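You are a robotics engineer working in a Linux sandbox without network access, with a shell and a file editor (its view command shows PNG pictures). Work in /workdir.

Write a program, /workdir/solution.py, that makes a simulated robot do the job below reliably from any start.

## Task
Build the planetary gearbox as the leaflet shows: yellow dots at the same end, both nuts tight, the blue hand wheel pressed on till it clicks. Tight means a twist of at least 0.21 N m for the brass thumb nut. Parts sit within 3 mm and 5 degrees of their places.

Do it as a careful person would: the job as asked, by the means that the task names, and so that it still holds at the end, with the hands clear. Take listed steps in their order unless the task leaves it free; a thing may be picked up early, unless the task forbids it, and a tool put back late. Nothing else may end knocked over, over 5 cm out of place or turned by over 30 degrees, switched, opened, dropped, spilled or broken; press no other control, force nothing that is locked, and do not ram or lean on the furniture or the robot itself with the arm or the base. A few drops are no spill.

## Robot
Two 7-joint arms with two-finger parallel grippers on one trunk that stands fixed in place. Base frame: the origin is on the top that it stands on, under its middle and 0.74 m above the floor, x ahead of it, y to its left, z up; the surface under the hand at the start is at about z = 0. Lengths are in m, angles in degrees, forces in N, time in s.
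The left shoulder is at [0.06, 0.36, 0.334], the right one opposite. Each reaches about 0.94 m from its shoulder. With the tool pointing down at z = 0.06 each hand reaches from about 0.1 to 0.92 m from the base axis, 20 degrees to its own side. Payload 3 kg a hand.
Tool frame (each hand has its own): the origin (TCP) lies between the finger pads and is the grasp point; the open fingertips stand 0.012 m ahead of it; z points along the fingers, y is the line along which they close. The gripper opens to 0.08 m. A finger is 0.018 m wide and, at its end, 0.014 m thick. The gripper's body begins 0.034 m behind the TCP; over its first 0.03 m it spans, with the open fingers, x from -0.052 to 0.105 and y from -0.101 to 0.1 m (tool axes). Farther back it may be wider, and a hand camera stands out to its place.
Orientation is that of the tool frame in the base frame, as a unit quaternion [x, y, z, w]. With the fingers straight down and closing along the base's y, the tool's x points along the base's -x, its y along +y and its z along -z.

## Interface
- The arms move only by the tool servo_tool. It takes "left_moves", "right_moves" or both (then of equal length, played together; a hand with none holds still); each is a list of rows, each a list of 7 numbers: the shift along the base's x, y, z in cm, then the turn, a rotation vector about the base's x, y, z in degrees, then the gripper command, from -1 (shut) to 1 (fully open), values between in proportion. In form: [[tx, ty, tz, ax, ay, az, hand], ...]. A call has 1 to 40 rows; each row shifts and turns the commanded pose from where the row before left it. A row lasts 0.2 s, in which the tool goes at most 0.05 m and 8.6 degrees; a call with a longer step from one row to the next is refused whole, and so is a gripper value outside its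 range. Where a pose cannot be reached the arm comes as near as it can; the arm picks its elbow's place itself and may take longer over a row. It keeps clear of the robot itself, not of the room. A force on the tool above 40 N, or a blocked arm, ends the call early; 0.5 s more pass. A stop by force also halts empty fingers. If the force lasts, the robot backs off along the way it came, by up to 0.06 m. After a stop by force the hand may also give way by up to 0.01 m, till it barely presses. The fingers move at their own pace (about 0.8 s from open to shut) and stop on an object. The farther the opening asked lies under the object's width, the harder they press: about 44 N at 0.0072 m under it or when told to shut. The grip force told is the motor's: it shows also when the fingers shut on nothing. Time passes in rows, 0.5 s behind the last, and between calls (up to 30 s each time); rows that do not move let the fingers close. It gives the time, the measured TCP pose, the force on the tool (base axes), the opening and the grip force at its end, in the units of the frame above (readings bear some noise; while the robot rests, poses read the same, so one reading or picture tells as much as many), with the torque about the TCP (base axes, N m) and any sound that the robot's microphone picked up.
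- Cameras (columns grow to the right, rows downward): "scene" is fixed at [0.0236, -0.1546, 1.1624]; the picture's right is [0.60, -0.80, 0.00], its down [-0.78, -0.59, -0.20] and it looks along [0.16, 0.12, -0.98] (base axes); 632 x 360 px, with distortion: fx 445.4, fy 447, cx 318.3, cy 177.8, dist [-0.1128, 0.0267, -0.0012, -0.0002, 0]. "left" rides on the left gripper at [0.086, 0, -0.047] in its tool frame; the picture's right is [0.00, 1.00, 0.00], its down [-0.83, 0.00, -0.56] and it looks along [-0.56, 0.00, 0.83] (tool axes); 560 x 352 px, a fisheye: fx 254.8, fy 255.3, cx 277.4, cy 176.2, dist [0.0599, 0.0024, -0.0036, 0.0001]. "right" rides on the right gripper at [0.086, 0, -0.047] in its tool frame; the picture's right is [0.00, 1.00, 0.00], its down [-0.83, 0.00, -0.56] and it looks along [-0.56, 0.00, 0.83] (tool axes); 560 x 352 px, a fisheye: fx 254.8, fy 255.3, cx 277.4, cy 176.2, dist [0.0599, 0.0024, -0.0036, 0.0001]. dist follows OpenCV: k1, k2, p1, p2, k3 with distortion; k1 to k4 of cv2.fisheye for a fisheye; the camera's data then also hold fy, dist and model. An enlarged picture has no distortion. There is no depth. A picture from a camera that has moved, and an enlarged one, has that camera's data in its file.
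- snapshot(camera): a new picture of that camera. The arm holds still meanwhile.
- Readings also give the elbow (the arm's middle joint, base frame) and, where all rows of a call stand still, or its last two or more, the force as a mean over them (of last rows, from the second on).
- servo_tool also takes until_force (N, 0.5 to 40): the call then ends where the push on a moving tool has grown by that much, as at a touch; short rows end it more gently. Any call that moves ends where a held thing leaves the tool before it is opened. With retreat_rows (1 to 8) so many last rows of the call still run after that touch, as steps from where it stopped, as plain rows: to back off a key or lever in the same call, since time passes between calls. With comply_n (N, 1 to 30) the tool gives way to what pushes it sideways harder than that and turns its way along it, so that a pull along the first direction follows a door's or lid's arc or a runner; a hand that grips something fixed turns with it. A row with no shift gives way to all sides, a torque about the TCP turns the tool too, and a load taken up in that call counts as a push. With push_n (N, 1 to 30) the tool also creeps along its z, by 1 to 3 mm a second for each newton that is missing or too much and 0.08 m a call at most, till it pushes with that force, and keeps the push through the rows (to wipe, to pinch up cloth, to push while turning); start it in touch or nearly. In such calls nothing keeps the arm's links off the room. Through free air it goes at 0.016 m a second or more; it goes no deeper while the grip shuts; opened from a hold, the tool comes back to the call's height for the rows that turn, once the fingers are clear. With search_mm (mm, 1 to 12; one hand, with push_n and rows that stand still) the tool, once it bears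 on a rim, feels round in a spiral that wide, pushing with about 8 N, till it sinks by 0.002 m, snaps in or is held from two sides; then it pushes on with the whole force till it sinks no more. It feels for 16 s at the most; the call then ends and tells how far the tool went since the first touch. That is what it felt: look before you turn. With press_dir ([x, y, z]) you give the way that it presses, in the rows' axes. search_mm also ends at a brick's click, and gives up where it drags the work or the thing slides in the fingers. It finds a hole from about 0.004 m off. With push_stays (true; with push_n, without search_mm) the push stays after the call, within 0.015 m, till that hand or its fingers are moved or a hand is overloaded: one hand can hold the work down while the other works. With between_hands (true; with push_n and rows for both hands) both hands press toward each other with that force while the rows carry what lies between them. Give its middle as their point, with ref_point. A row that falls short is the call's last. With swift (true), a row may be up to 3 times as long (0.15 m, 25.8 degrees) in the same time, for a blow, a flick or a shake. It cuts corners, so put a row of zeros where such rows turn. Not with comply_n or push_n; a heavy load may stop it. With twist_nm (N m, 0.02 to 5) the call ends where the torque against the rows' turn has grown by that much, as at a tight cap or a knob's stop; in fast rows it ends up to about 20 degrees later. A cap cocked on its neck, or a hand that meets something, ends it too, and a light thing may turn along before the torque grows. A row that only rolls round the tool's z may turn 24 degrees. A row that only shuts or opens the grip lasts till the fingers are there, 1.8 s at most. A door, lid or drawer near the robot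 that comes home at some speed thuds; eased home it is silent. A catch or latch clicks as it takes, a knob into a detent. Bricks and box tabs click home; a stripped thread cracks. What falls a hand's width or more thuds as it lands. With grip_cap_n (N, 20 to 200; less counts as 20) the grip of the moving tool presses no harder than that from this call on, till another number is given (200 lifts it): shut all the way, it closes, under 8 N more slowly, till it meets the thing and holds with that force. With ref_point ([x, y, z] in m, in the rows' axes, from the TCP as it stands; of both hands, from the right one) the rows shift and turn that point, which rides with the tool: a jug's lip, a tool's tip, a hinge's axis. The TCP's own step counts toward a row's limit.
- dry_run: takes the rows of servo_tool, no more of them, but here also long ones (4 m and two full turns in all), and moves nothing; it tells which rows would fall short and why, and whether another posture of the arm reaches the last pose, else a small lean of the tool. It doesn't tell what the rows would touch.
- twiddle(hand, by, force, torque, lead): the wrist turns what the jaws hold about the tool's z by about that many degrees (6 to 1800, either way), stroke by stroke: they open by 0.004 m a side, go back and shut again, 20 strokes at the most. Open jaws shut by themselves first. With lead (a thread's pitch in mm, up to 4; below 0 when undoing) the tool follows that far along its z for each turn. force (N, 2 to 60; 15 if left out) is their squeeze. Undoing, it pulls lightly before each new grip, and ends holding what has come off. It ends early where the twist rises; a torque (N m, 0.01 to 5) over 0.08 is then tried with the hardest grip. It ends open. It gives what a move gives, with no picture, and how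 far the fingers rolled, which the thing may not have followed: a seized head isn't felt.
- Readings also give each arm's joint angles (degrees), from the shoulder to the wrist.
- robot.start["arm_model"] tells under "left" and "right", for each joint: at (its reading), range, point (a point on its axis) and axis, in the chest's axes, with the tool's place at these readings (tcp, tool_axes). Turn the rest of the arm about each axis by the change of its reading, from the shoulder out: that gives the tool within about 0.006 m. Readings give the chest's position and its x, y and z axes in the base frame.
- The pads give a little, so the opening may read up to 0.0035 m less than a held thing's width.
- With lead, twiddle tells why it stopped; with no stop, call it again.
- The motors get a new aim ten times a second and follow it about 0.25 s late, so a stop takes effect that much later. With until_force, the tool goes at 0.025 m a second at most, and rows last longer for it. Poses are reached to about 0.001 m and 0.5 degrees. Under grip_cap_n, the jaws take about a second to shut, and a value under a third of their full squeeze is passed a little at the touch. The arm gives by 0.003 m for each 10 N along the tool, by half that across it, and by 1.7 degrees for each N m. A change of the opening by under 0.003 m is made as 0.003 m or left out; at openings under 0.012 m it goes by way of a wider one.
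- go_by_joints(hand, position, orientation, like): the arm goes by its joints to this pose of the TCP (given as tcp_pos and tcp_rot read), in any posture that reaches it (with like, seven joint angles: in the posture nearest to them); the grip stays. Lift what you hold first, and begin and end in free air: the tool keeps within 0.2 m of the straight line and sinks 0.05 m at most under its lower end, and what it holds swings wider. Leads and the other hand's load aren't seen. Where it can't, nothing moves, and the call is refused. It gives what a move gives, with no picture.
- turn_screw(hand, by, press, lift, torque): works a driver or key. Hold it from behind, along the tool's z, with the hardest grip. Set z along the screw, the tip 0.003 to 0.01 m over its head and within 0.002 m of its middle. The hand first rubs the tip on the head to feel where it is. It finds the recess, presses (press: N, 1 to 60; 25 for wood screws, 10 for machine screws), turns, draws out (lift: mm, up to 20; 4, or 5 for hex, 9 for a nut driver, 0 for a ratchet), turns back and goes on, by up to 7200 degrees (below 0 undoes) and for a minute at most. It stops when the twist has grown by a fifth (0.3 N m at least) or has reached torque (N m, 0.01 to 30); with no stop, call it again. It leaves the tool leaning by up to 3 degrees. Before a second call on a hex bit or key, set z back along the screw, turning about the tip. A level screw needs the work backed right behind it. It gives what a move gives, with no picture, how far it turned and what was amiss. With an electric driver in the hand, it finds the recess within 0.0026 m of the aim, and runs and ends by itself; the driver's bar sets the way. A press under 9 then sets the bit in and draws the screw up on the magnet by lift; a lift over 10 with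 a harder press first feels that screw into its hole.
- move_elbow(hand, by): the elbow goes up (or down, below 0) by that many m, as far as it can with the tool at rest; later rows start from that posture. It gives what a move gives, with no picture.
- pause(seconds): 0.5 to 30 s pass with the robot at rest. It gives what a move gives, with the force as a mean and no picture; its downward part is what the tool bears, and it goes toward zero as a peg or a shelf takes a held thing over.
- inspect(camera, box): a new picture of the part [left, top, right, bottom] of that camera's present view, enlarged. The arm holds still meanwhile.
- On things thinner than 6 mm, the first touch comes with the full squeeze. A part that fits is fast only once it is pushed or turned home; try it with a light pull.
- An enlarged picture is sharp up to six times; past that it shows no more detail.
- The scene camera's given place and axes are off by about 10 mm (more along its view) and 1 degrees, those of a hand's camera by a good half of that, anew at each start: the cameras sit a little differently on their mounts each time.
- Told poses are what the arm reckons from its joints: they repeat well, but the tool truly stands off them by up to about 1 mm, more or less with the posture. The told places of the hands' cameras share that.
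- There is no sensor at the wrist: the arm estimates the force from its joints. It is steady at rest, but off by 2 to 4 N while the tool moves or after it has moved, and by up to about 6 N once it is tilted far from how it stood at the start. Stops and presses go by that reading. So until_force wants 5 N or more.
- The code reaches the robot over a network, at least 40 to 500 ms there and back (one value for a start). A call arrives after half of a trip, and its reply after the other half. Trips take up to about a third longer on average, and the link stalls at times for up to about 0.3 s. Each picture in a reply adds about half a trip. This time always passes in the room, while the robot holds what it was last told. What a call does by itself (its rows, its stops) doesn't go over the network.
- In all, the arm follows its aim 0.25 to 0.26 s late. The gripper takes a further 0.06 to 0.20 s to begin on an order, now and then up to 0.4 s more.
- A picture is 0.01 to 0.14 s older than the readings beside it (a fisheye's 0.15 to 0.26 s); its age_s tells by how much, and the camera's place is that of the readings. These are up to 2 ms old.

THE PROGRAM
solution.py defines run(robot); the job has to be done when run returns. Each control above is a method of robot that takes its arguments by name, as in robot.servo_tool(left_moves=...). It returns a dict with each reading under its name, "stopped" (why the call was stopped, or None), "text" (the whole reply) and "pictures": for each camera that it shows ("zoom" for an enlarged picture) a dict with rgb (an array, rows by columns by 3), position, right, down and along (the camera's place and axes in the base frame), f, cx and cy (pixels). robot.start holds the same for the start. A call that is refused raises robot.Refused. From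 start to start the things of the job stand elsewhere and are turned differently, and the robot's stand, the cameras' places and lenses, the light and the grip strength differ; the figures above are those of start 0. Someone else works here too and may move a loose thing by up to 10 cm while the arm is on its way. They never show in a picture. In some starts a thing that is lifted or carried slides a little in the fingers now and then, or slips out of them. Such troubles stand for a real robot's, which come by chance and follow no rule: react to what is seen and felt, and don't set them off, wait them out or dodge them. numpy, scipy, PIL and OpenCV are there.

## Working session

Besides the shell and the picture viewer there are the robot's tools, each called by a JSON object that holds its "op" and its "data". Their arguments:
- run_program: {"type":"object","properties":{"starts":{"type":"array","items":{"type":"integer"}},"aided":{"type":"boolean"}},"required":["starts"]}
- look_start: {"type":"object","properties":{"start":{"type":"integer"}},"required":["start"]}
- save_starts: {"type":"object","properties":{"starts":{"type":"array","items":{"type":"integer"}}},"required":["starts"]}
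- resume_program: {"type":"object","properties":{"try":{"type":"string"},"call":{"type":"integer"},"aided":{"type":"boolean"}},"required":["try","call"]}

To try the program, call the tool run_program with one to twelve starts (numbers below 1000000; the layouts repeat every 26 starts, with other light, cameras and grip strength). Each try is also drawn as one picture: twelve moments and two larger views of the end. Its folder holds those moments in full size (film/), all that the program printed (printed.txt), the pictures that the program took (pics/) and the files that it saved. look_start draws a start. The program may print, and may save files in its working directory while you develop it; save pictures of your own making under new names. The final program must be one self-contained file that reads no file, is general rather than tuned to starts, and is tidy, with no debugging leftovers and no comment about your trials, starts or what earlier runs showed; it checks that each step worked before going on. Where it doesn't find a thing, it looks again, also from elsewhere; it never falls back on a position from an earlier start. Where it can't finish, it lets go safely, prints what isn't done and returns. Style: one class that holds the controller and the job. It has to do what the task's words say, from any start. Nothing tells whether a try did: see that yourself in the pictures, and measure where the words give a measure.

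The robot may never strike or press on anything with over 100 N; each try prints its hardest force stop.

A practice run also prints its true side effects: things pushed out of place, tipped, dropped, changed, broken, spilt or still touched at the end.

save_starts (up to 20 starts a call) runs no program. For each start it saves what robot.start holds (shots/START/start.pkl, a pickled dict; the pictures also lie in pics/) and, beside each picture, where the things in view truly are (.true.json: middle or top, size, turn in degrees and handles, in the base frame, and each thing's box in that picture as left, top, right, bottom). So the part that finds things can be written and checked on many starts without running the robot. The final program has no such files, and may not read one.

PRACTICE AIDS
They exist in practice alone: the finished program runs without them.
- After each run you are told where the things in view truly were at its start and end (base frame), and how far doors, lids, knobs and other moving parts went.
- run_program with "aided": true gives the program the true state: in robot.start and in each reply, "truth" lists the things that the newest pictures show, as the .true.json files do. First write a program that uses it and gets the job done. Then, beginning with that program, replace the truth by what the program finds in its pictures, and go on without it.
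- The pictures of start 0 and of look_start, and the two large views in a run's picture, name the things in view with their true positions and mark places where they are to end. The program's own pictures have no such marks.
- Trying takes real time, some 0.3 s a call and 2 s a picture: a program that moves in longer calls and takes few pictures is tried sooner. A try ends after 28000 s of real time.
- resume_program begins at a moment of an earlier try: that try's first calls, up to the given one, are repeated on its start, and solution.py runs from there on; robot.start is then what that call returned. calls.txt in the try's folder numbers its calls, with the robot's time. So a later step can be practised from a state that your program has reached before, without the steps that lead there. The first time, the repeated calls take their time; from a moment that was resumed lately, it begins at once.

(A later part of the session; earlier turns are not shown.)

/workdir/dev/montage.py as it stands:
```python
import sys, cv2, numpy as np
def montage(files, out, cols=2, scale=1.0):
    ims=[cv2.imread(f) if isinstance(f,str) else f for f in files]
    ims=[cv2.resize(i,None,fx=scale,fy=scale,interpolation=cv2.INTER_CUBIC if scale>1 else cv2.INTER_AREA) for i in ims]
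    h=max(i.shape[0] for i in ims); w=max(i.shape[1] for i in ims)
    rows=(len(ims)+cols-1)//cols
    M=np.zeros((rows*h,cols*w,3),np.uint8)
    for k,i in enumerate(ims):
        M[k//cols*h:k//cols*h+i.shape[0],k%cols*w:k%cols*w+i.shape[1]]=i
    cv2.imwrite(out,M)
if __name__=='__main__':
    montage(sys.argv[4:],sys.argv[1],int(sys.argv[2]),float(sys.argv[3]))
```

View /workdir/dev/m.png

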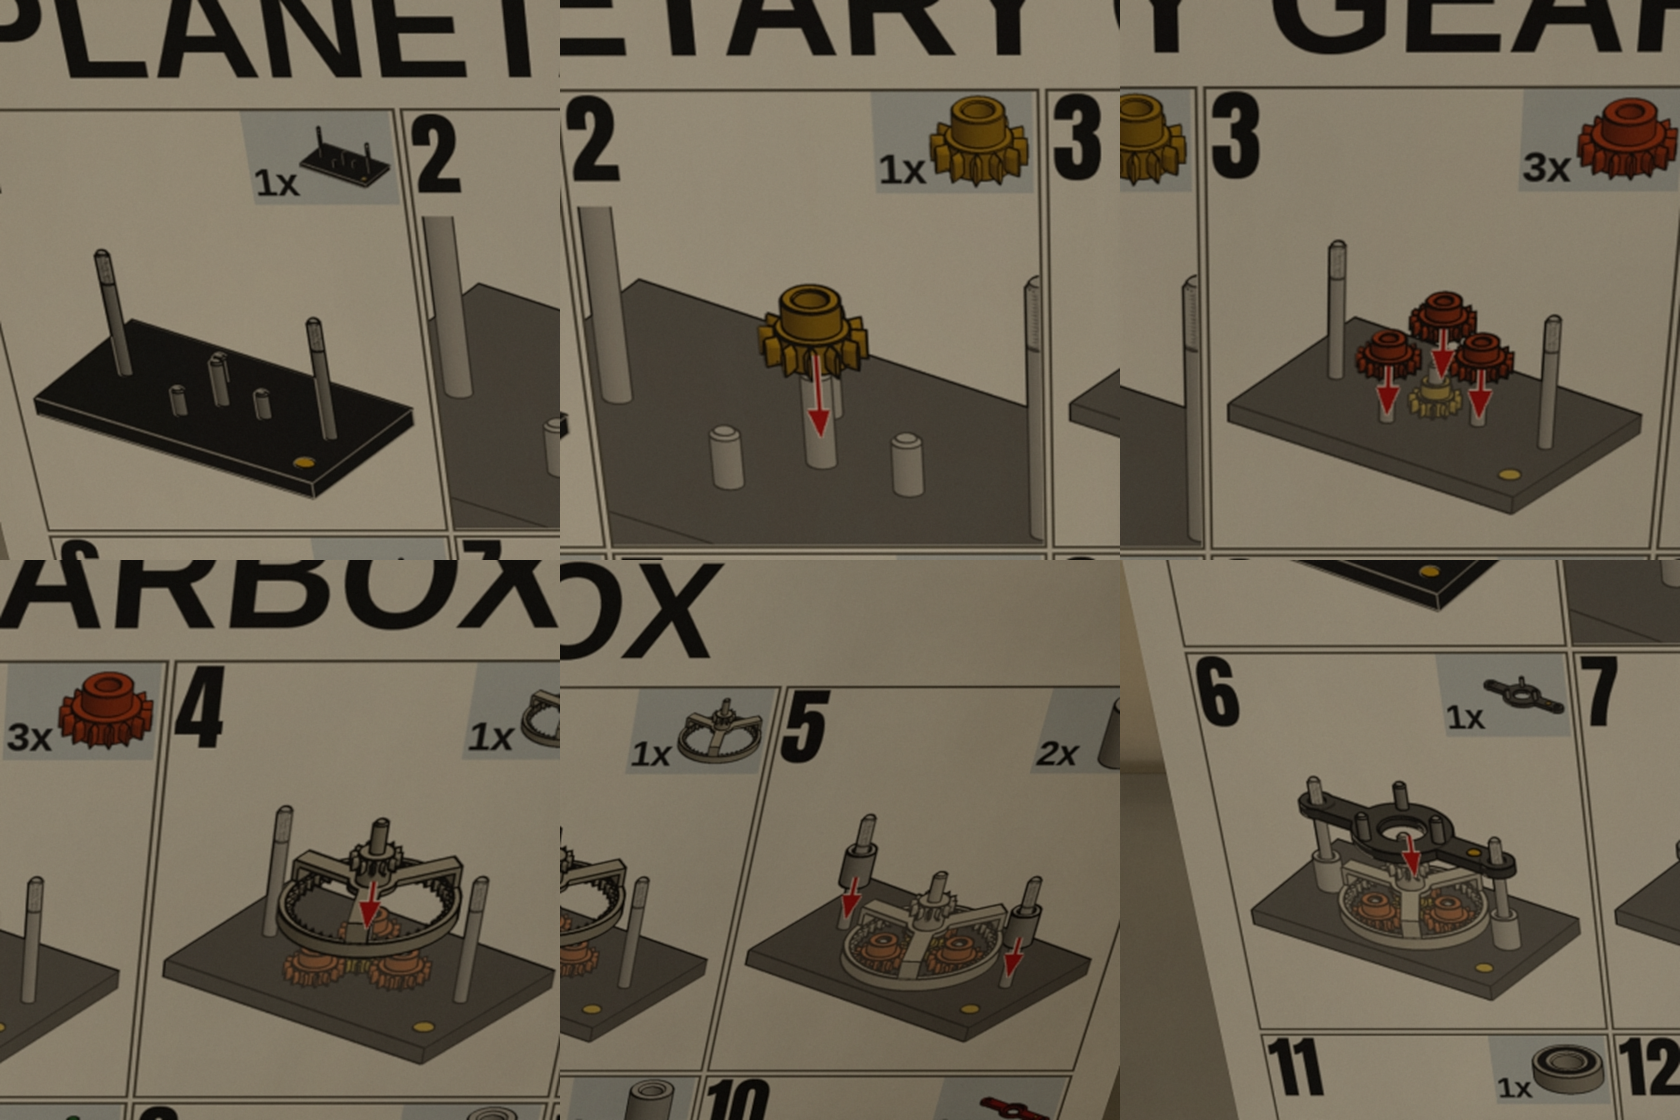

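View /workdir/dev/m2.png

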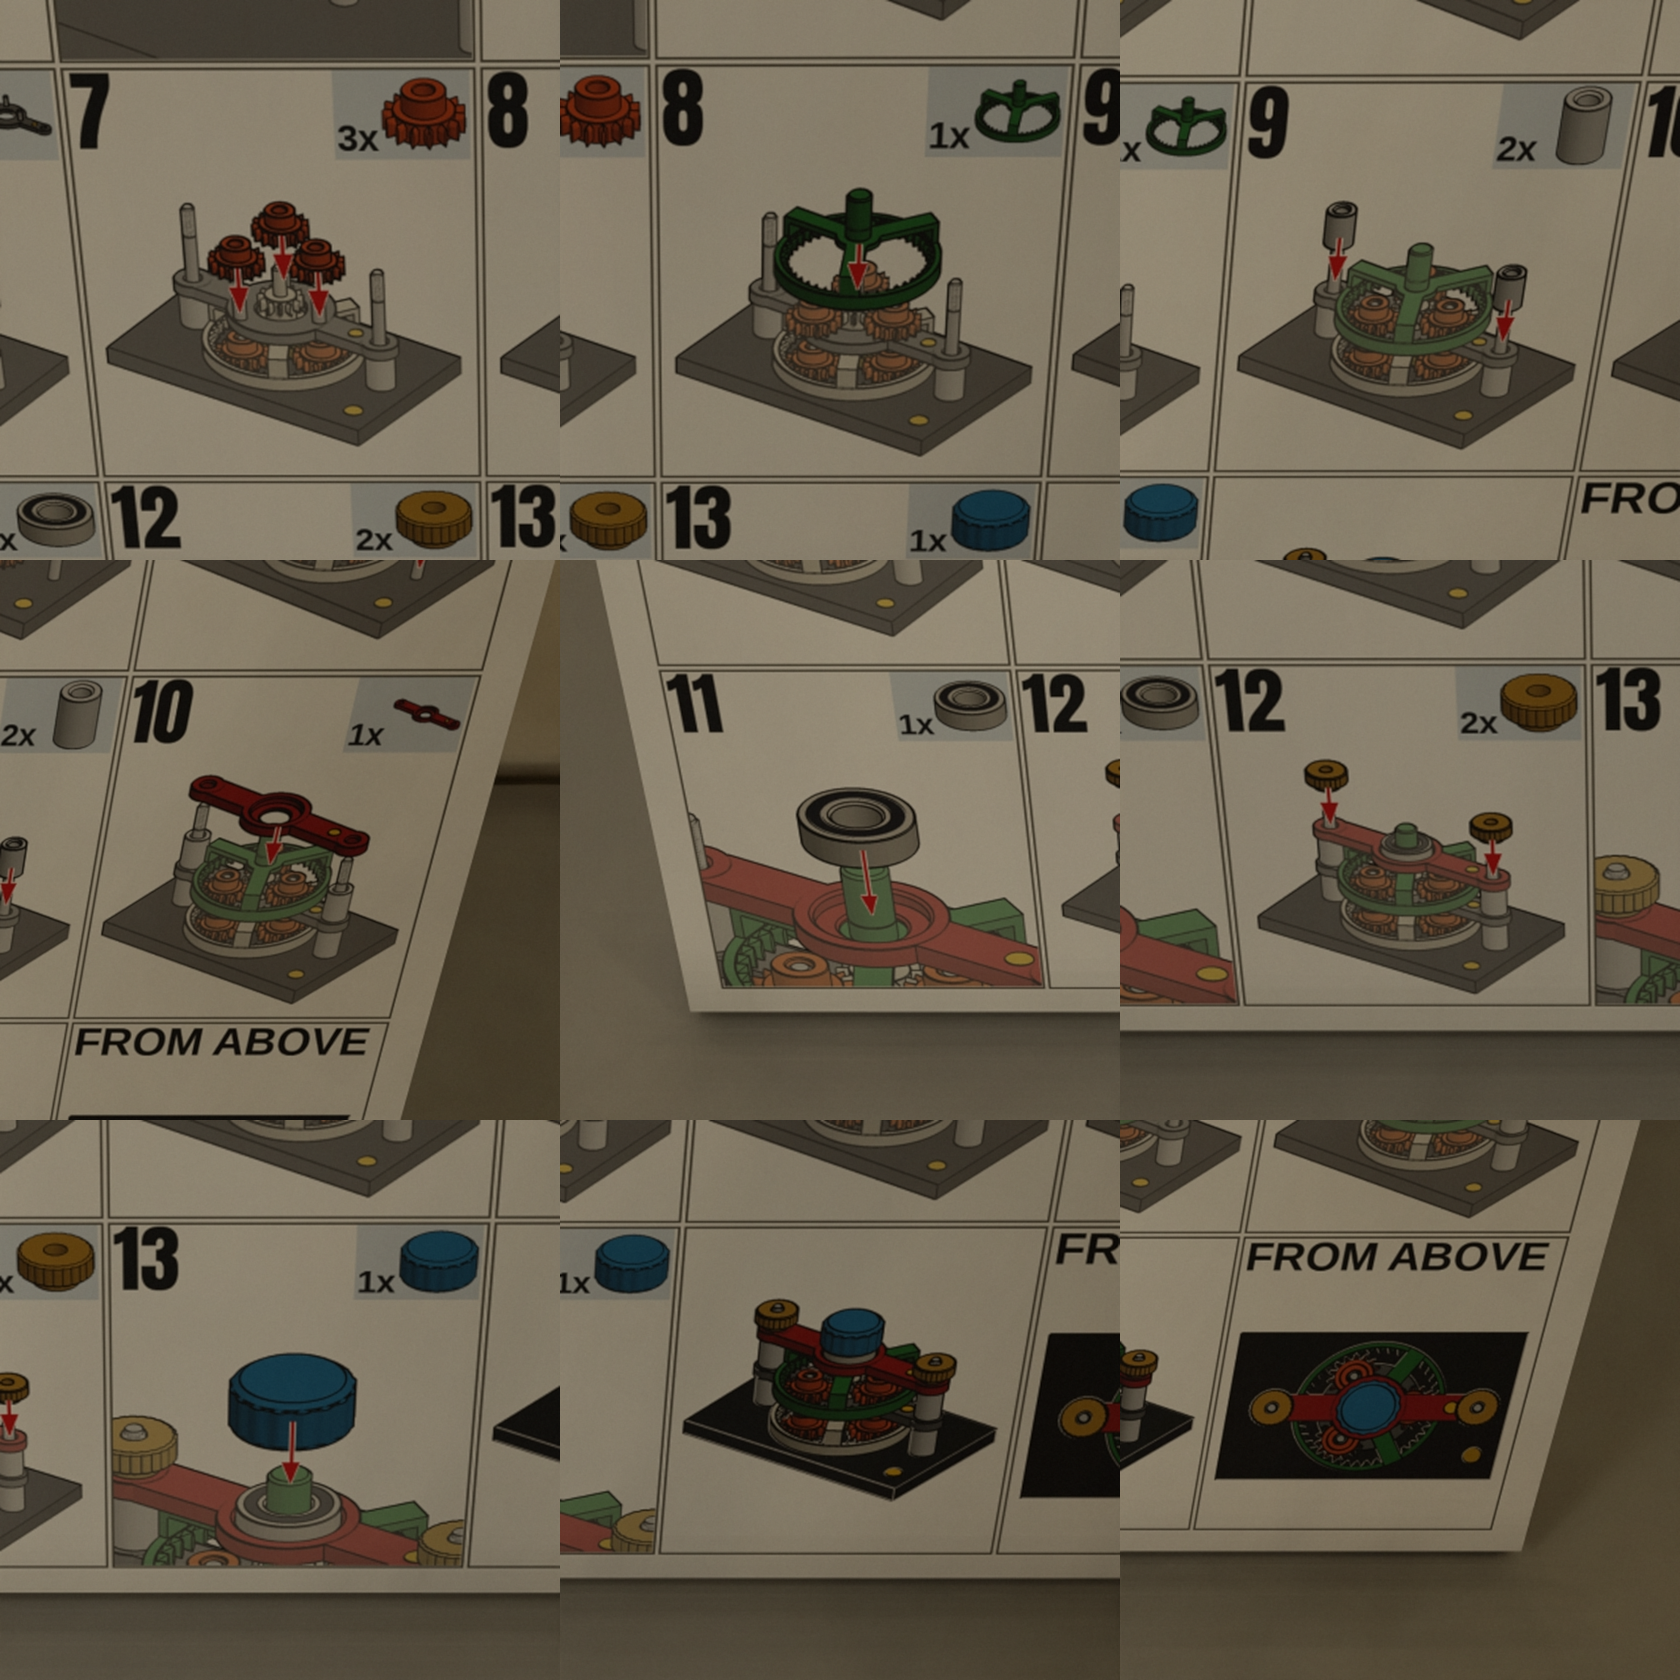

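```bash
cd /workdir; cat > dev/lib.py <<'E'
import numpy as np, cv2, pickle
from scipy.spatial.transform import Rotation as Rot
DOWN=np.diag([-1.,1,-1])
CAM_P=np.array([0.086,0,-0.047])
CAM_A=np.array([-0.5617,0,0.8273])
def Rz(d): return Rot.from_euler('z',d,degrees=True).as_matrix()
def Ry(d): return Rot.from_euler('y',d,degrees=True).as_matrix()
def ori(yaw,tilt=0): return Rz(yaw)@Ry(tilt)@DOWN
def fish(pic,P):
    P=np.atleast_2d(P)-pic['position']
    x,y,z=P@pic['right'],P@pic['down'],P@pic['along']
    if pic.get('model')=='fisheye':
        r=np.hypot(x,y)+1e-12; t=np.arctan2(r,z); k=pic['dist']
        td=t*(1+k[0]*t**2+k[1]*t**4+k[2]*t**6+k[3]*t**8)
        return np.c_[pic['cx']+pic['f']*td*x/r,pic['cy']+pic['fy']*td*y/r]
    return np.c_[pic['cx']+pic['f']*x/z,pic['cy']+pic.get('fy',pic['f'])*y/z]
class B:
    def __init__(s,robot):
        s.robot=robot; s.r=robot.start; s.grip={'left':1,'right':1}; s.log=[]
        s.intr={h:robot.start['pictures'][h] for h in ('left','right')} if 'left' in robot.start['pictures'] else None
    def pose(s,h): return np.array(s.r[h+'_tcp_pos']),Rot.from_quat(s.r[h+'_tcp_rot']).as_matrix()
    def rows(s,h,p,R,step=4.5,ang=8):
        p0,R0=s.pose(h); d=(np.array(p)-p0)*100; w=Rot.from_matrix(R@R0.T).as_rotvec(degrees=True)
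        n=max(1,int(np.ceil(max(np.linalg.norm(d)/step,np.linalg.norm(w)/ang))))
        return [[*map(float,d/n),*map(float,w/n),s.grip[h]]]*n
    def go(s,h,p,R,step=4.5,**kw):
        rows=s.rows(h,p,R,step)+[[0]*6+[s.grip[h]]]*1
        for i in range(0,len(rows),40):
            s.r=s.robot.servo_tool(**{h+'_moves':rows[i:i+40]},**kw)
        q,Q=s.pose(h)
        print('go',h,np.round(p,4),'err mm',np.round((q-p)*1e3,1),'deg',np.round(Rot.from_matrix(Q@R.T).as_rotvec(degrees=True),2),s.r['stopped'],s.r[h+'_joint angles'])
    def view(s,h,P,yaw,tilt,dist,size,name):
        R=ori(yaw,tilt); p=np.array(P)-R@(CAM_P+CAM_A*dist)
        s.go(h,p,R)
        return s.zoom(h,P,size,name)
    def zoom(s,h,P,size,name):
        p,R=s.pose(h); pic=dict(s.intr[h])
        pic.update(position=p+R@CAM_P,right=R[:,1],along=R@CAM_A,down=np.cross(R@CAM_A,R[:,1]))
        u,v=fish(pic,P)[0]; w=size/np.linalg.norm(P-pic['position'])*255/2
        r=s.robot.inspect(camera=h,box=[int(max(0,u-w)),int(max(0,v-w)),int(min(560,u+w)),int(min(352,v+w))])
        z=r['pictures']['zoom']
        s.log.append(dict(name=name,hand=h,pic=z,p=p,R=R,q=s.r[h+'_joint angles']))
        cv2.imwrite(name+'.png',z['rgb'][...,::-1])
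        return z
    def save(s): pickle.dump(s.log,open('log.pkl','wb'))
E
cat > solution.py <<'E'
import sys; sys.path.insert(0,'/workdir/dev')
from lib import *
def run(robot):
    b=B(robot)
    b.go('left',[0.35,0.2,0.35],ori(0))
    C=np.array([0.322,-0.176,0.03])
    h='right'
    k=0
    for yaw,tilt,dist in [(0,0,.26),(0,34,.24),(60,0,.26),(120,0,.26),(120,34,.24),(180,0,.26),(90,-20,.3)]:
        b.view(h,C,yaw,tilt,dist,.24,f'base{k}'); b.zoom(h,C,.09,f'basez{k}'); k+=1
    b.go(h,[0.35,-0.3,0.25],ori(40))
    for n,P,sz,d in [('red',[0.447,-0.318,0.004],.18,.2),('pinb',[0.443,-0.113,0.008],.18,.2),('green',[0.434,-0.533,0.025],.13,.2),('sleeve',[0.361,-0.369,0.012],.05,.16)]:
        b.view(h,np.array(P),20,0,d+.03,sz,n+'0')
        b.view(h,np.array(P),20,34,d,sz,n+'1')
        p,R=b.pose(h); b.go(h,[p[0],p[1],0.2],ori(20))
    b.go(h,[0.3,-0.45,0.3],ori(0))
    h='left'
    for n,P,sz,d in [('white',[0.429,0.053,0.03],.13,.2),('planet',[0.285,0.104,0.01],.05,.16)]:
        b.view(h,np.array(P),-40,0,d+.03,sz,n+'0')
        b.view(h,np.array(P),-40,34,d,sz,n+'1')
        p,R=b.pose(h); b.go(h,[p[0],p[1],0.2],ori(-40))
    b.save()
E
```

```text
(no output)
```

{"op": "run_program", "data": {"starts": [0], "aided": true}}

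```text
start 0: the program ran to its end; ended at 61 s after 54 calls; force stops 0; side effects: none; picture: runs/006_start0/film.png
truly, at the start (base frame, m): gearbox base middle [0.322, -0.176, 0.049], turned -95.0 degrees; sun gear middle [0.148, -0.177, 0.01], turned -163.0 degrees; planet gear middle [0.146, -0.106, 0.01], turned 93.0 degrees; planet gear middle [0.082, 0.112, 0.01], turned 41.0 degrees; planet gear middle [0.113, 0.231, 0.01], turned -78.0 degrees; planet gear middle [0.236, 0.016, 0.01], turned 73.0 degrees; planet gear middle [0.205, 0.101, 0.01], turned -20.0 degrees; planet gear middle [0.285, 0.104, 0.01], turned -113.0 degrees; lower ring gear middle [0.429, 0.053, 0.032], turned -1.0 degrees; upper ring gear middle [0.434, -0.533, 0.027], turned 29.0 degrees; pin bridge middle [0.443, -0.113, 0.013], turned -86.0 degrees; bearing bridge middle [0.447, -0.318, 0.004], turned 105.0 degrees; spacer sleeve middle [0.182, -0.552, 0.013], turned -77.0 degrees; spacer sleeve middle [0.361, -0.369, 0.013], turned 50.0 degrees; spacer sleeve middle [0.203, -0.507, 0.013], turned -124.0 degrees; spacer sleeve middle [0.147, -0.253, 0.013], turned -114.0 degrees
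truly, at the end (base frame, m): gearbox base middle [0.322, -0.176, 0.049], turned -95.0 degrees; sun gear middle [0.148, -0.177, 0.01], turned -163.0 degrees; planet gear middle [0.146, -0.106, 0.01], turned 93.0 degrees; planet gear middle [0.082, 0.112, 0.01], turned 41.0 degrees; planet gear middle [0.113, 0.231, 0.01], turned -78.0 degrees; planet gear middle [0.236, 0.016, 0.01], turned 73.0 degrees; planet gear middle [0.205, 0.101, 0.01], turned -20.0 degrees; planet gear middle [0.285, 0.104, 0.01], turned -113.0 degrees; lower ring gear middle [0.429, 0.053, 0.032], turned -1.0 degrees; upper ring gear middle [0.434, -0.533, 0.027], turned 29.0 degrees; pin bridge middle [0.443, -0.113, 0.013], turned -86.0 degrees; bearing bridge middle [0.447, -0.318, 0.004], turned 105.0 degrees; spacer sleeve middle [0.182, -0.552, 0.013], turned -77.0 degrees; spacer sleeve middle [0.361, -0.369, 0.013], turned 50.0 degrees; spacer sleeve middle [0.203, -0.507, 0.013], turned -124.0 degrees; spacer sleeve middle [0.147, -0.253, 0.013], turned -114.0 degrees
ght [ 0.4064 -0.3328  0.1473] err mm [-0.5 -0.3 -0.5] deg [ 0.02 -0.11  0.04] None [-66.6, -54.5, 83.2, 159.5, 70.1, 59.2, -62.8]
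go right [ 0.4887 -0.3028  0.1169] err mm [0.9 0.6 0.6] deg [-0.2   0.33  0.03] None [-100.5, -59.8, 105.5, 121.4, 42.8, 85.6, -45.1]
go right [ 0.4896 -0.3022  0.2   ] err mm [-1.1 -0.4 -0.4] deg [ 0.17 -0.32 -0.08] None [-74.9, -51.9, 82.3, 144.1, 60.6, 63.8, -54.8]
go right [ 0.4024 -0.1278  0.1513] err mm [ 0.9  0.2 -0.1] deg [ 0.06 -0.34 -0.08] None [-50.0, -57.8, 89.2, 147.4, 70.8, 63.4, -33.1]
go right [ 0.4847 -0.0978  0.1209] err mm [-0.  -0.2  0.1] deg [-0.11  0.24  0.25] None [-92.4, -60.3, 110.0, 105.8, 49.1, 96.1, -24.7]
go right [ 0.4847 -0.098   0.2   ] err mm [0.  0.3 0.3] deg [ 0.43  0.19 -0.08] None [-64.0, -54.7, 89.7, 131.4, 62.3, 68.0, -30.0]
go right [ 0.3934 -0.5478  0.1683] err mm [ 0.1  0.4 -0.1] deg [-0.23 -0.04  0.15] None [-101.2, -38.8, 79.1, 154.8, 54.5, 48.9, -87.8]
go right [ 0.4757 -0.5178  0.1379] err mm [-0.1 -0.2 -0.5] deg [-0.13  0.2  -0.23] None [-121.4, -55.5, 104.6, 125.8, 32.2, 72.8, -61.8]
go right [ 0.4756 -0.518   0.2   ] err mm [-0.4  0.1  0.1] deg [-0.05 -0.36  0.15] None [-102.9, -38.1, 83.0, 143.5, 49.4, 53.7, -76.3]
go right [ 0.3415 -0.3761  0.1222] err mm [ 0.4 -0.4  0. ] deg [-0.02  0.11  0.04] None [-61.1, -46.5, 79.5, 170.9, 71.3, 48.9, -69.1]
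go right [ 0.4028 -0.3538  0.0849] err mm [ 0.6  0.7 -0.1] deg [ 0.17  0.14 -0.08] None [-95.3, -52.5, 106.8, 140.3, 42.3, 71.6, -48.7]
go right [ 0.4034 -0.3531  0.2   ] err mm [-0.5  0.  -0.7] deg [ 0.02 -0.11 -0.19] None [-60.2, -50.6, 68.2, 160.3, 56.1, 59.9, -58.9]
go right [ 0.3  -0.45  0.3 ] err mm [ 0.4 -0.4  0.2] deg [0.   0.23 0.11] None [-63.4, -70.2, 39.2, 166.1, 36.9, 81.2, -54.6]
go left [0.3959 0.0808 0.1733] err mm [0.4 0.7 0.1] deg [-0.18  0.19 -0.13] None [43.9, -2.9, -4.3, 149.1, 0.0, 33.7, -0.5]
go left [0.463  0.0245 0.1429] err mm [-0.5 -0.4  0.4] deg [ 0.24 -0.3  -0.09] None [43.0, 30.1, -3.4, 103.0, 1.1, 80.9, -0.9]
go left [0.4625 0.0241 0.2   ] err mm [-0.3  0.6  0.1] deg [-0.32  0.12  0.01] None [43.0, 6.6, -3.2, 131.7, 1.0, 41.6, -1.0]
go left [0.2691 0.1173 0.1202] err mm [-0.  -0.9 -0.4] deg [ 0.32 -0.12  0.01] None [49.7, -10.3, -0.5, 170.3, -1.1, 20.1, 10.3]
go left [0.3191 0.0754 0.0829] err mm [-0.3  0.2 -0. ] deg [ 0.14 -0.03  0.1 ] None [48.7, 18.4, -2.3, 134.4, 4.8, 61.2, 2.7]
go left [0.3188 0.0756 0.2   ] err mm [0.  0.  0.1] deg [-0.19 -0.18 -0.24] None [48.5, -15.3, -0.9, 157.7, -0.3, 37.5, 7.6]
```

```bash
cd /workdir; R=runs/006_start0; head -9 $R/printed.txt; python3 dev/montage.py dev/m.png 3 1 $R/base{0,1,2,3}.png $R/basez{0,1}.png;  python3 dev/montage.py dev/m2.png 3 1 $R/{red,pinb,green}0.png $R/{red,pinb,green}1.png; python3 dev/montage.py dev/m3.png 3 1 $R/{white,planet,sleeve}0.png $R/{white,planet,sleeve}1.png
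```

```text
go left [0.35 0.2  0.35] err mm [-0.8 -0.7 -0.6] deg [-0.11  0.    0.  ] None [32.9, -40.8, -3.5, 153.2, -2.4, 67.5, 31.2]
go right [ 0.262  -0.176   0.1981] err mm [-0.9 -0.3 -0.2] deg [-0.11 -0.11  0.  ] None [90.1, -62.5, -60.4, 172.0, -57.2, 66.8, 82.5]
go right [ 0.3663 -0.176   0.1829] err mm [-0.3  0.2 -0.1] deg [ 0.22  0.3  -0.07] None [114.9, -58.3, -89.6, 139.2, -35.4, 81.5, 60.5]
go right [ 0.292  -0.228   0.1981] err mm [ 0.2 -0.   0.2] deg [-0.08 -0.31  0.1 ] None [80.9, -71.3, -64.6, 172.1, -62.7, 74.8, 13.5]
go right [ 0.352  -0.228   0.1981] err mm [ 0.5 -0.2  0.4] deg [-0.24  0.27 -0.26] None [91.1, -74.9, -73.3, 161.8, -69.4, 81.0, -46.3]
go right [ 0.2999 -0.1376  0.1829] err mm [ 0.  -0.5  0.4] deg [0.27 0.07 0.25] None [130.3, -44.2, -73.4, 154.4, -64.8, 88.0, -16.4]
go right [ 0.382  -0.176   0.1981] err mm [ 0.3  0.8 -0.7] deg [-0.11 -0.23  0.11] None [106.3, -74.6, -77.7, 153.3, -72.4, 81.7, -100.2]
go right [ 0.322  -0.3223  0.1908] err mm [-0.3 -0.6 -0. ] deg [ 0.28  0.14 -0.31] None [-43.3, -52.0, 48.5, 173.7, 62.2, 69.8, -135.2]
go right [ 0.35 -0.3   0.25] err mm [-0.1  0.4  0.8] deg [-0.11 -0.04  0.13] None [-44.6, -69.8, 57.7, 164.0, 53.9, 78.7, -71.0]
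```

View /workdir/dev/m.png

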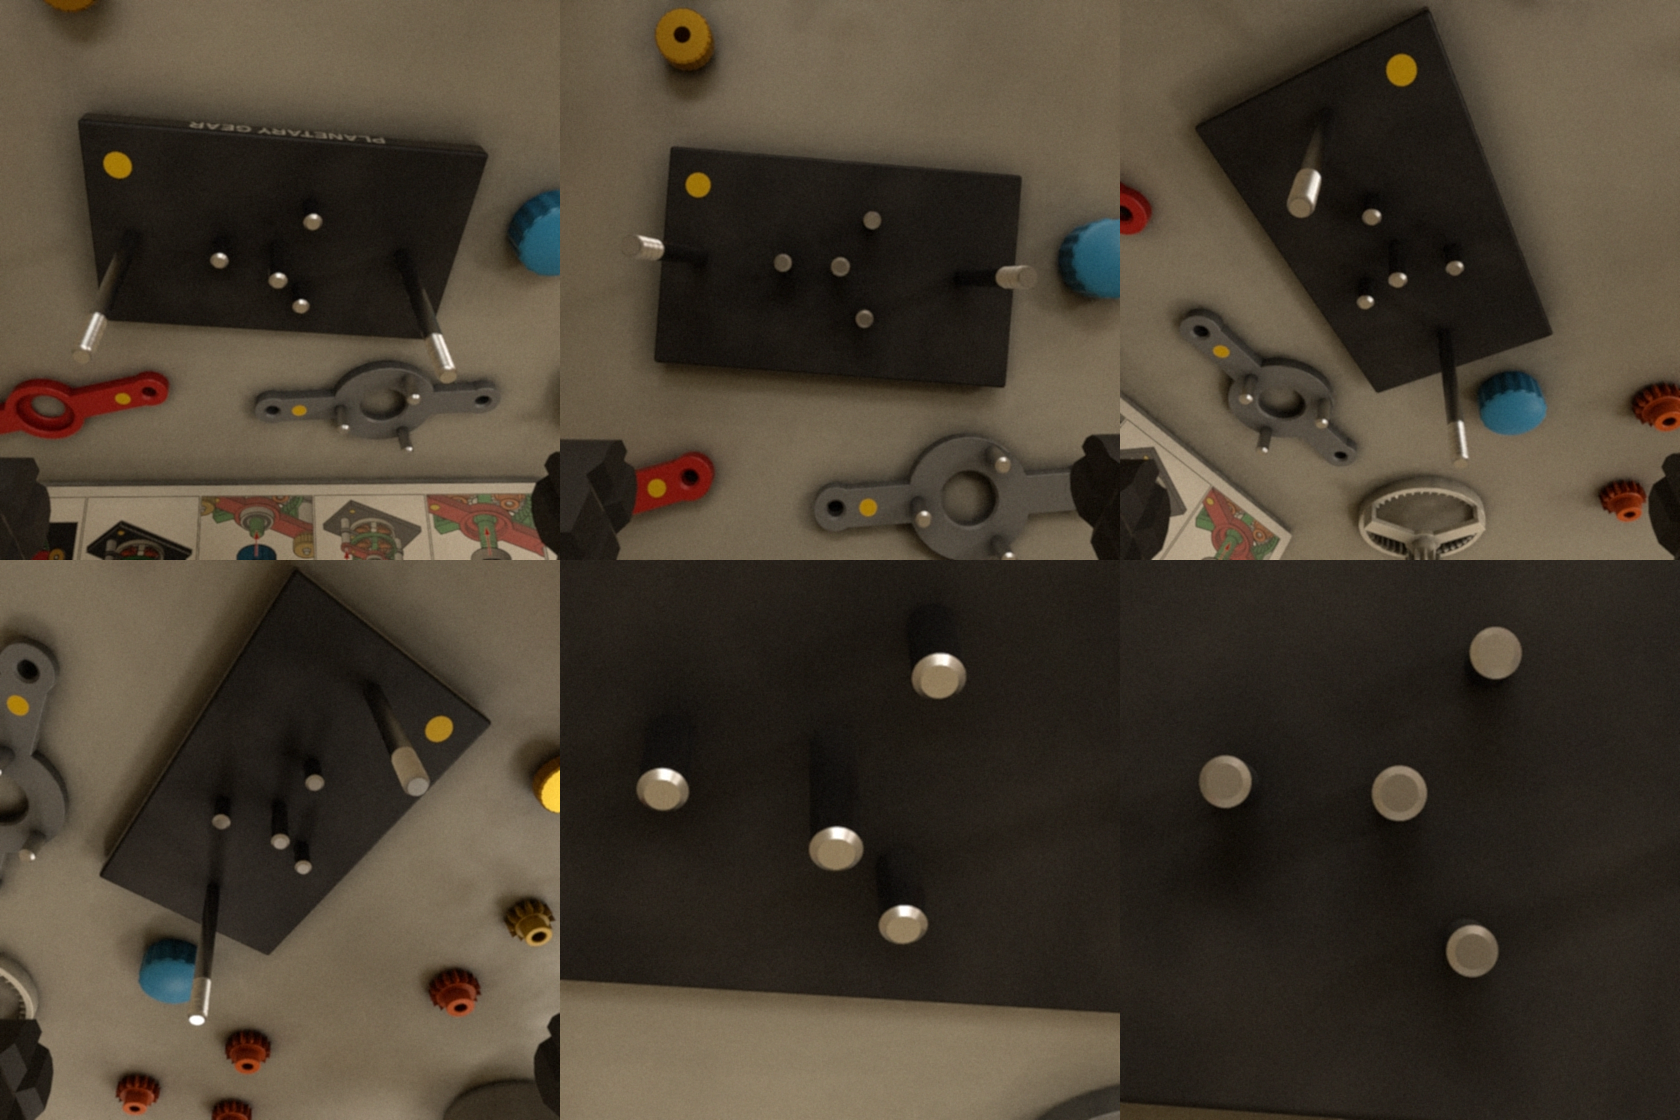

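View /workdir/dev/m2.png

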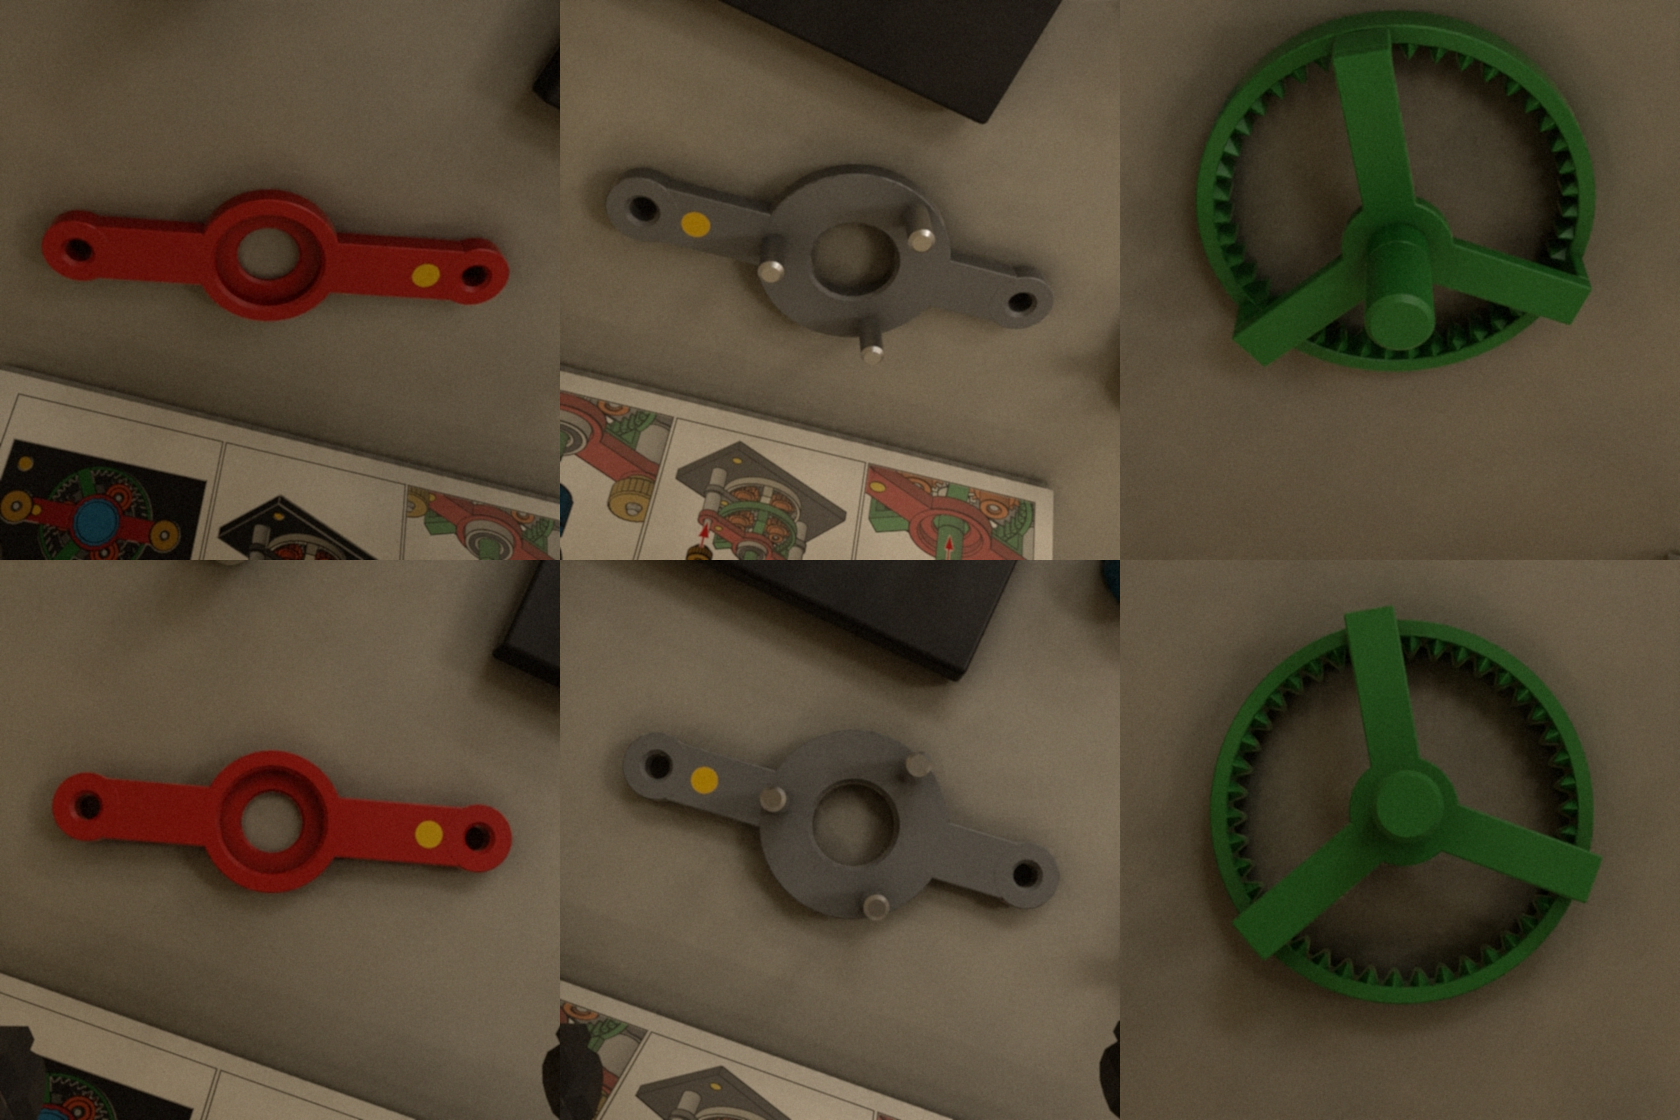

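View /workdir/dev/m3.png

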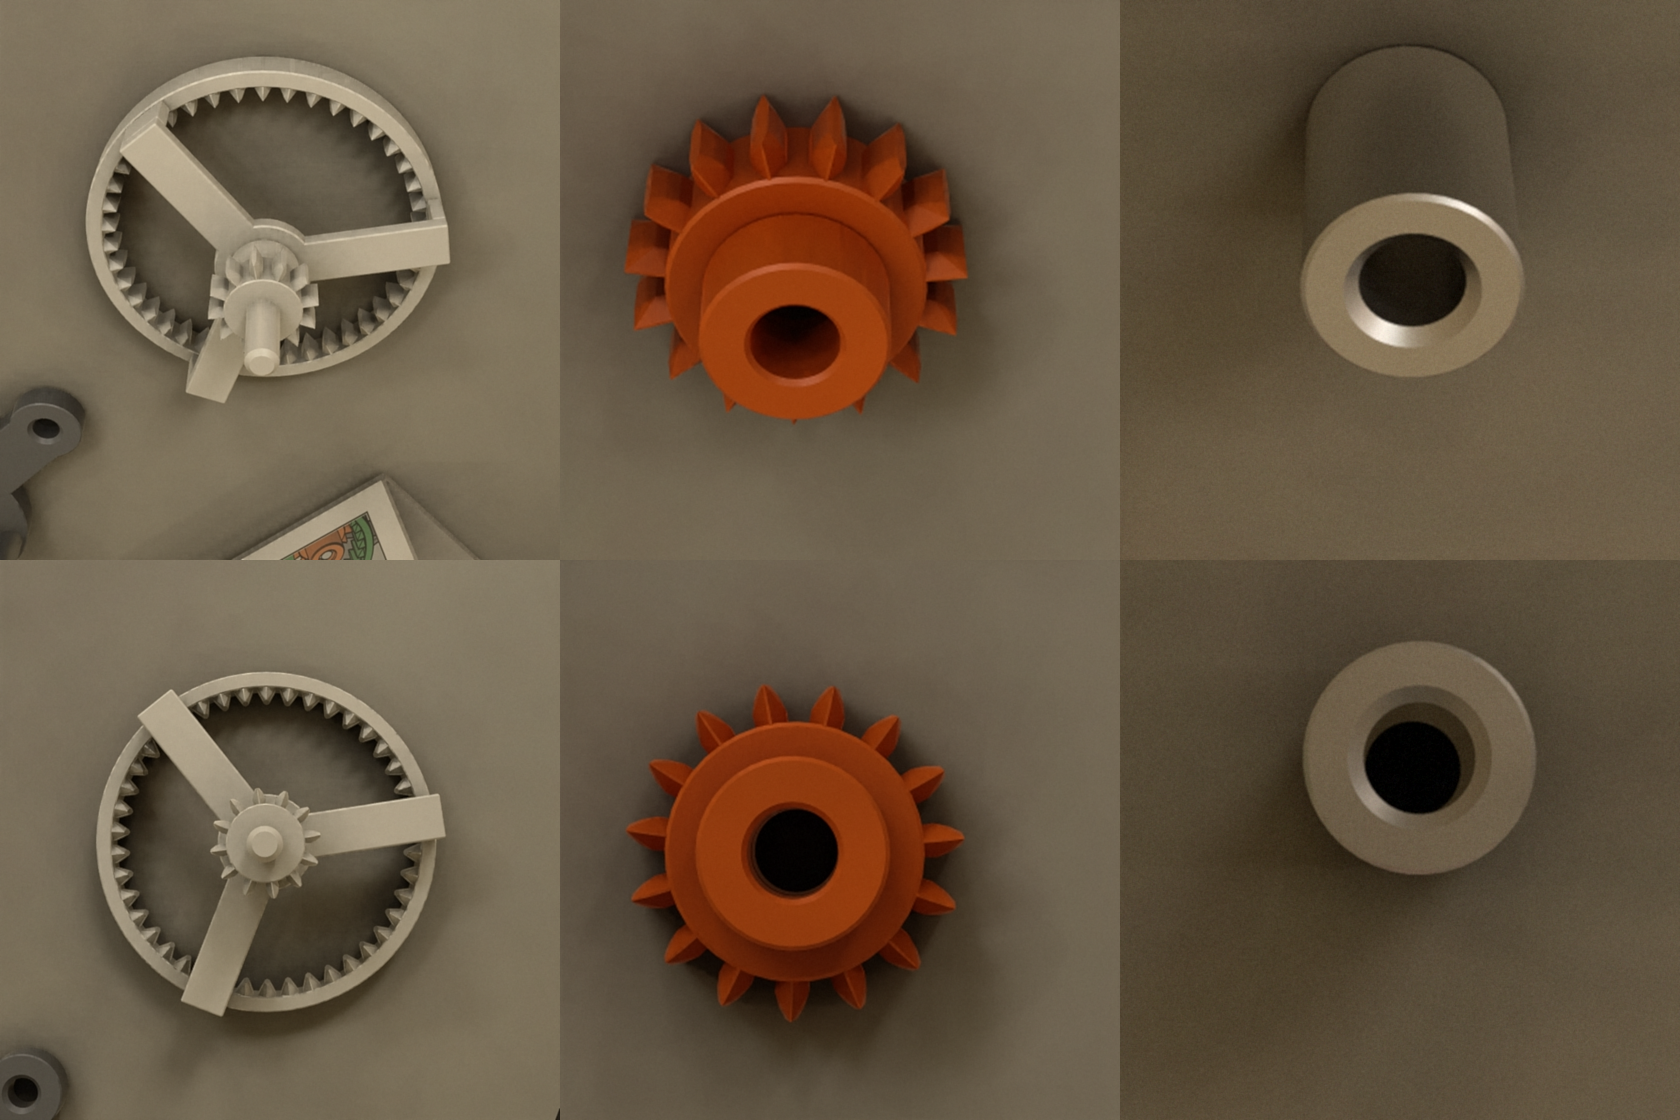

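```bash
cd /workdir; cat > solution.py <<'E'
import sys; sys.path.insert(0,'/workdir/dev')
from lib import *
def run(robot):
    b=B(robot)
    # small move tests
    h='right'
    for d in ([0,0,0],[0,0,0],[.05,0,0],[.05,0,0],[.05,0,0],[.05,0,0],[-.05,0,0],[-.05,0,0],[-.05,0,0],[0,.02,0],[0,.02,0],[0,.02,0],[3,0,0],[0,0,0],[0,0,0],[-3,0,0],[0,0,0]):
        r=robot.servo_tool(right_moves=[[*d,0,0,0,1]]); b.r=r
        print(d,r['time_s'],r['right_tcp_pos'],r['right_tcp_rot'],r['right_force'])
    b.go('left',[0.4,0.3,0.37],ori(0))
    P=np.array([0.40,-0.2,0.3])
    b.go('right',P,ori(0))
    # left camera looks along -y
    R=ori(-90,56)
    C=P+[0,0,0.05]
    b.go('left',C-R@(CAM_P+CAM_A*0.36),R)
    for k,y in enumerate((0,45,90,135,180)):
        b.go('right',P,ori(y))
        b.zoom('left',C,.3,f'grip{k}')
    b.go('right',P,ori(90))
    # fingers toward the camera
    R2=ori(90,88)
    b.go('right',P+[0,0.03,0.05],R2)
    b.zoom('left',C,.3,'grip5')
    robot.snapshot(camera='left'); robot.snapshot(camera='right'); robot.snapshot(camera='scene')
    b.go('right',[.4,-.3,.3],ori(0))
    b.go('left',[0.4,0.2,0.3],ori(-150,40)); robot.snapshot(camera='left')
    b.zoom('left',np.array([0,0,0.15]),.45,'mast0')
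    b.go('left',[0.25,0.25,0.25],ori(-130,40)); robot.snapshot(camera='left')
    b.go('right',[.35,-.4,.3],ori(-45,30));robot.snapshot(camera='right')
    print(robot.dry_run(right_moves=[[-28,-14,-28,0,0,0,1]])['text'])
    print(robot.dry_run(left_moves=[[-5,-60,-22,0,0,0,1]]))
    b.save()
E
```

```text
(no output)
```

{"op": "run_program", "data": {"starts": [0], "aided": true}}

```text
start 0: the program crashed; ended at 40 s after 40 calls; force stops 0; side effects: none; picture: runs/007_start0/film.png
truly, at the start (base frame, m): gearbox base middle [0.322, -0.176, 0.049], turned -95.0 degrees; sun gear middle [0.148, -0.177, 0.01], turned -163.0 degrees; planet gear middle [0.146, -0.106, 0.01], turned 93.0 degrees; planet gear middle [0.082, 0.112, 0.01], turned 41.0 degrees; planet gear middle [0.113, 0.231, 0.01], turned -78.0 degrees; planet gear middle [0.236, 0.016, 0.01], turned 73.0 degrees; planet gear middle [0.205, 0.101, 0.01], turned -20.0 degrees; planet gear middle [0.285, 0.104, 0.01], turned -113.0 degrees; lower ring gear middle [0.429, 0.053, 0.032], turned -1.0 degrees; upper ring gear middle [0.434, -0.533, 0.027], turned 29.0 degrees; pin bridge middle [0.443, -0.113, 0.013], turned -86.0 degrees; bearing bridge middle [0.447, -0.318, 0.004], turned 105.0 degrees; spacer sleeve middle [0.182, -0.552, 0.013], turned -77.0 degrees; spacer sleeve middle [0.361, -0.369, 0.013], turned 50.0 degrees; spacer sleeve middle [0.203, -0.507, 0.013], turned -124.0 degrees; spacer sleeve middle [0.147, -0.253, 0.013], turned -114.0 degrees
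truly, at the end (base frame, m): gearbox base middle [0.322, -0.176, 0.049], turned -95.0 degrees; sun gear middle [0.148, -0.177, 0.01], turned -163.0 degrees; planet gear middle [0.146, -0.106, 0.01], turned 93.0 degrees; planet gear middle [0.082, 0.112, 0.01], turned 41.0 degrees; planet gear middle [0.113, 0.231, 0.01], turned -78.0 degrees; planet gear middle [0.236, 0.016, 0.01], turned 73.0 degrees; planet gear middle [0.205, 0.101, 0.01], turned -20.0 degrees; planet gear middle [0.285, 0.104, 0.01], turned -113.0 degrees; lower ring gear middle [0.429, 0.053, 0.032], turned -1.0 degrees; upper ring gear middle [0.434, -0.533, 0.027], turned 29.0 degrees; pin bridge middle [0.443, -0.113, 0.013], turned -86.0 degrees; bearing bridge middle [0.447, -0.318, 0.004], turned 105.0 degrees; spacer sleeve middle [0.182, -0.552, 0.013], turned -77.0 degrees; spacer sleeve middle [0.361, -0.369, 0.013], turned 50.0 degrees; spacer sleeve middle [0.203, -0.507, 0.013], turned -124.0 degrees; spacer sleeve middle [0.147, -0.253, 0.013], turned -114.0 degrees
, 1.0, 0.0, 0.0] [-1.4, -0.1, 0.0]
[-3, 0, 0] 12.0 [0.3535, -0.4714, 0.2903] [0.0, 1.0, -0.001, 0.002] [0.3, -1.4, 1.1]
[0, 0, 0] 12.8 [0.3533, -0.4714, 0.2903] [0.0, 1.0, 0.0, 0.0] [0.5, -1.5, 1.0]
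go left [0.4  0.3  0.37] err mm [-0.4  0.   0.3] deg [-0.11  0.    0.  ] None [24.5, -39.4, -12.4, 148.6, -8.2, 70.4, 17.6]
go right [ 0.4 -0.2  0.3] err mm [-0.6  0.5  0.1] deg [-0.11  0.    0.  ] None [24.2, -28.4, 1.1, 152.1, 0.6, 56.4, 24.8]
go left [ 0.4    -0.343   0.5866] err mm [ 3.000e-01  3.006e+02 -1.009e+02] deg [-20.44 -20.42  38.4 ] None [44.7, 18.4, 11.4, 69.6, -11.3, 123.6, 7.9]
go right [ 0.4 -0.2  0.3] err mm [ 1.  -0.1  0.1] deg [0. 0. 0.] None [26.6, -28.2, -1.4, 151.9, -0.8, 56.3, 25.8]
go right [ 0.4 -0.2  0.3] err mm [-0.7  0.2 -0.3] deg [0.   0.   0.03] None [34.3, -28.7, -8.8, 152.1, -5.1, 56.5, -15.6]
go right [ 0.4 -0.2  0.3] err mm [-0.3 -0.3  0.1] deg [-0.   -0.16  0.16] None [42.0, -29.6, -16.4, 152.0, -9.6, 56.9, -57.3]
go right [ 0.4 -0.2  0.3] err mm [0.  0.  0.1] deg [-0.04 -0.11 -0.28] None [51.2, -31.2, -25.2, 151.7, -15.2, 57.9, -97.2]
go right [ 0.4 -0.2  0.3] err mm [ 0.2 -0.2 -0.6] deg [-0.34  0.    0.11] None [60.6, -33.7, -34.0, 151.1, -21.4, 59.8, -137.6]
go right [ 0.4 -0.2  0.3] err mm [ 0.6  0.1 -0.4] deg [ 0.    0.   -0.16] None [42.0, -29.4, -16.4, 151.9, -9.5, 56.8, -57.1]
go right [ 0.4  -0.17  0.35] err mm [  0.8 -29.7 -49.5] deg [86.22 -0.13  0.12] None [41.8, -28.8, -15.4, 151.2, -10.7, 57.9, -56.0]
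go right [ 0.4 -0.3  0.3] err mm [-0.4 -0.3  0.8] deg [ 0.   -0.23  0.  ] None [17.7, -35.3, -7.5, 156.8, -5.1, 58.1, 14.2]
go left [0.4 0.2 0.3] err mm [ 0.2 -0.8 -0.5] deg [ 0.02  0.06 -0.26] None [42.4, -34.5, -5.2, 162.0, -55.7, 50.2, -76.0]
Traceback (most recent call last):
  File "solution.py", line 28, in run
    b.zoom('left',np.array([0,0,0.15]),.45,'mast0')
    ~~~~~~^^^^^^^^^^^^^^^^^^^^^^^^^^^^^^^^^^^^^^^^^
  File "/workdir/dev/lib.py", line 40, in zoom
    r=s.robot.inspect(camera=h,box=[int(max(0,u-w)),int(max(0,v-w)),int(min(560,u+w)),int(min(352,v+w))])
Refused: 403 is not a number from 0 to 352
```

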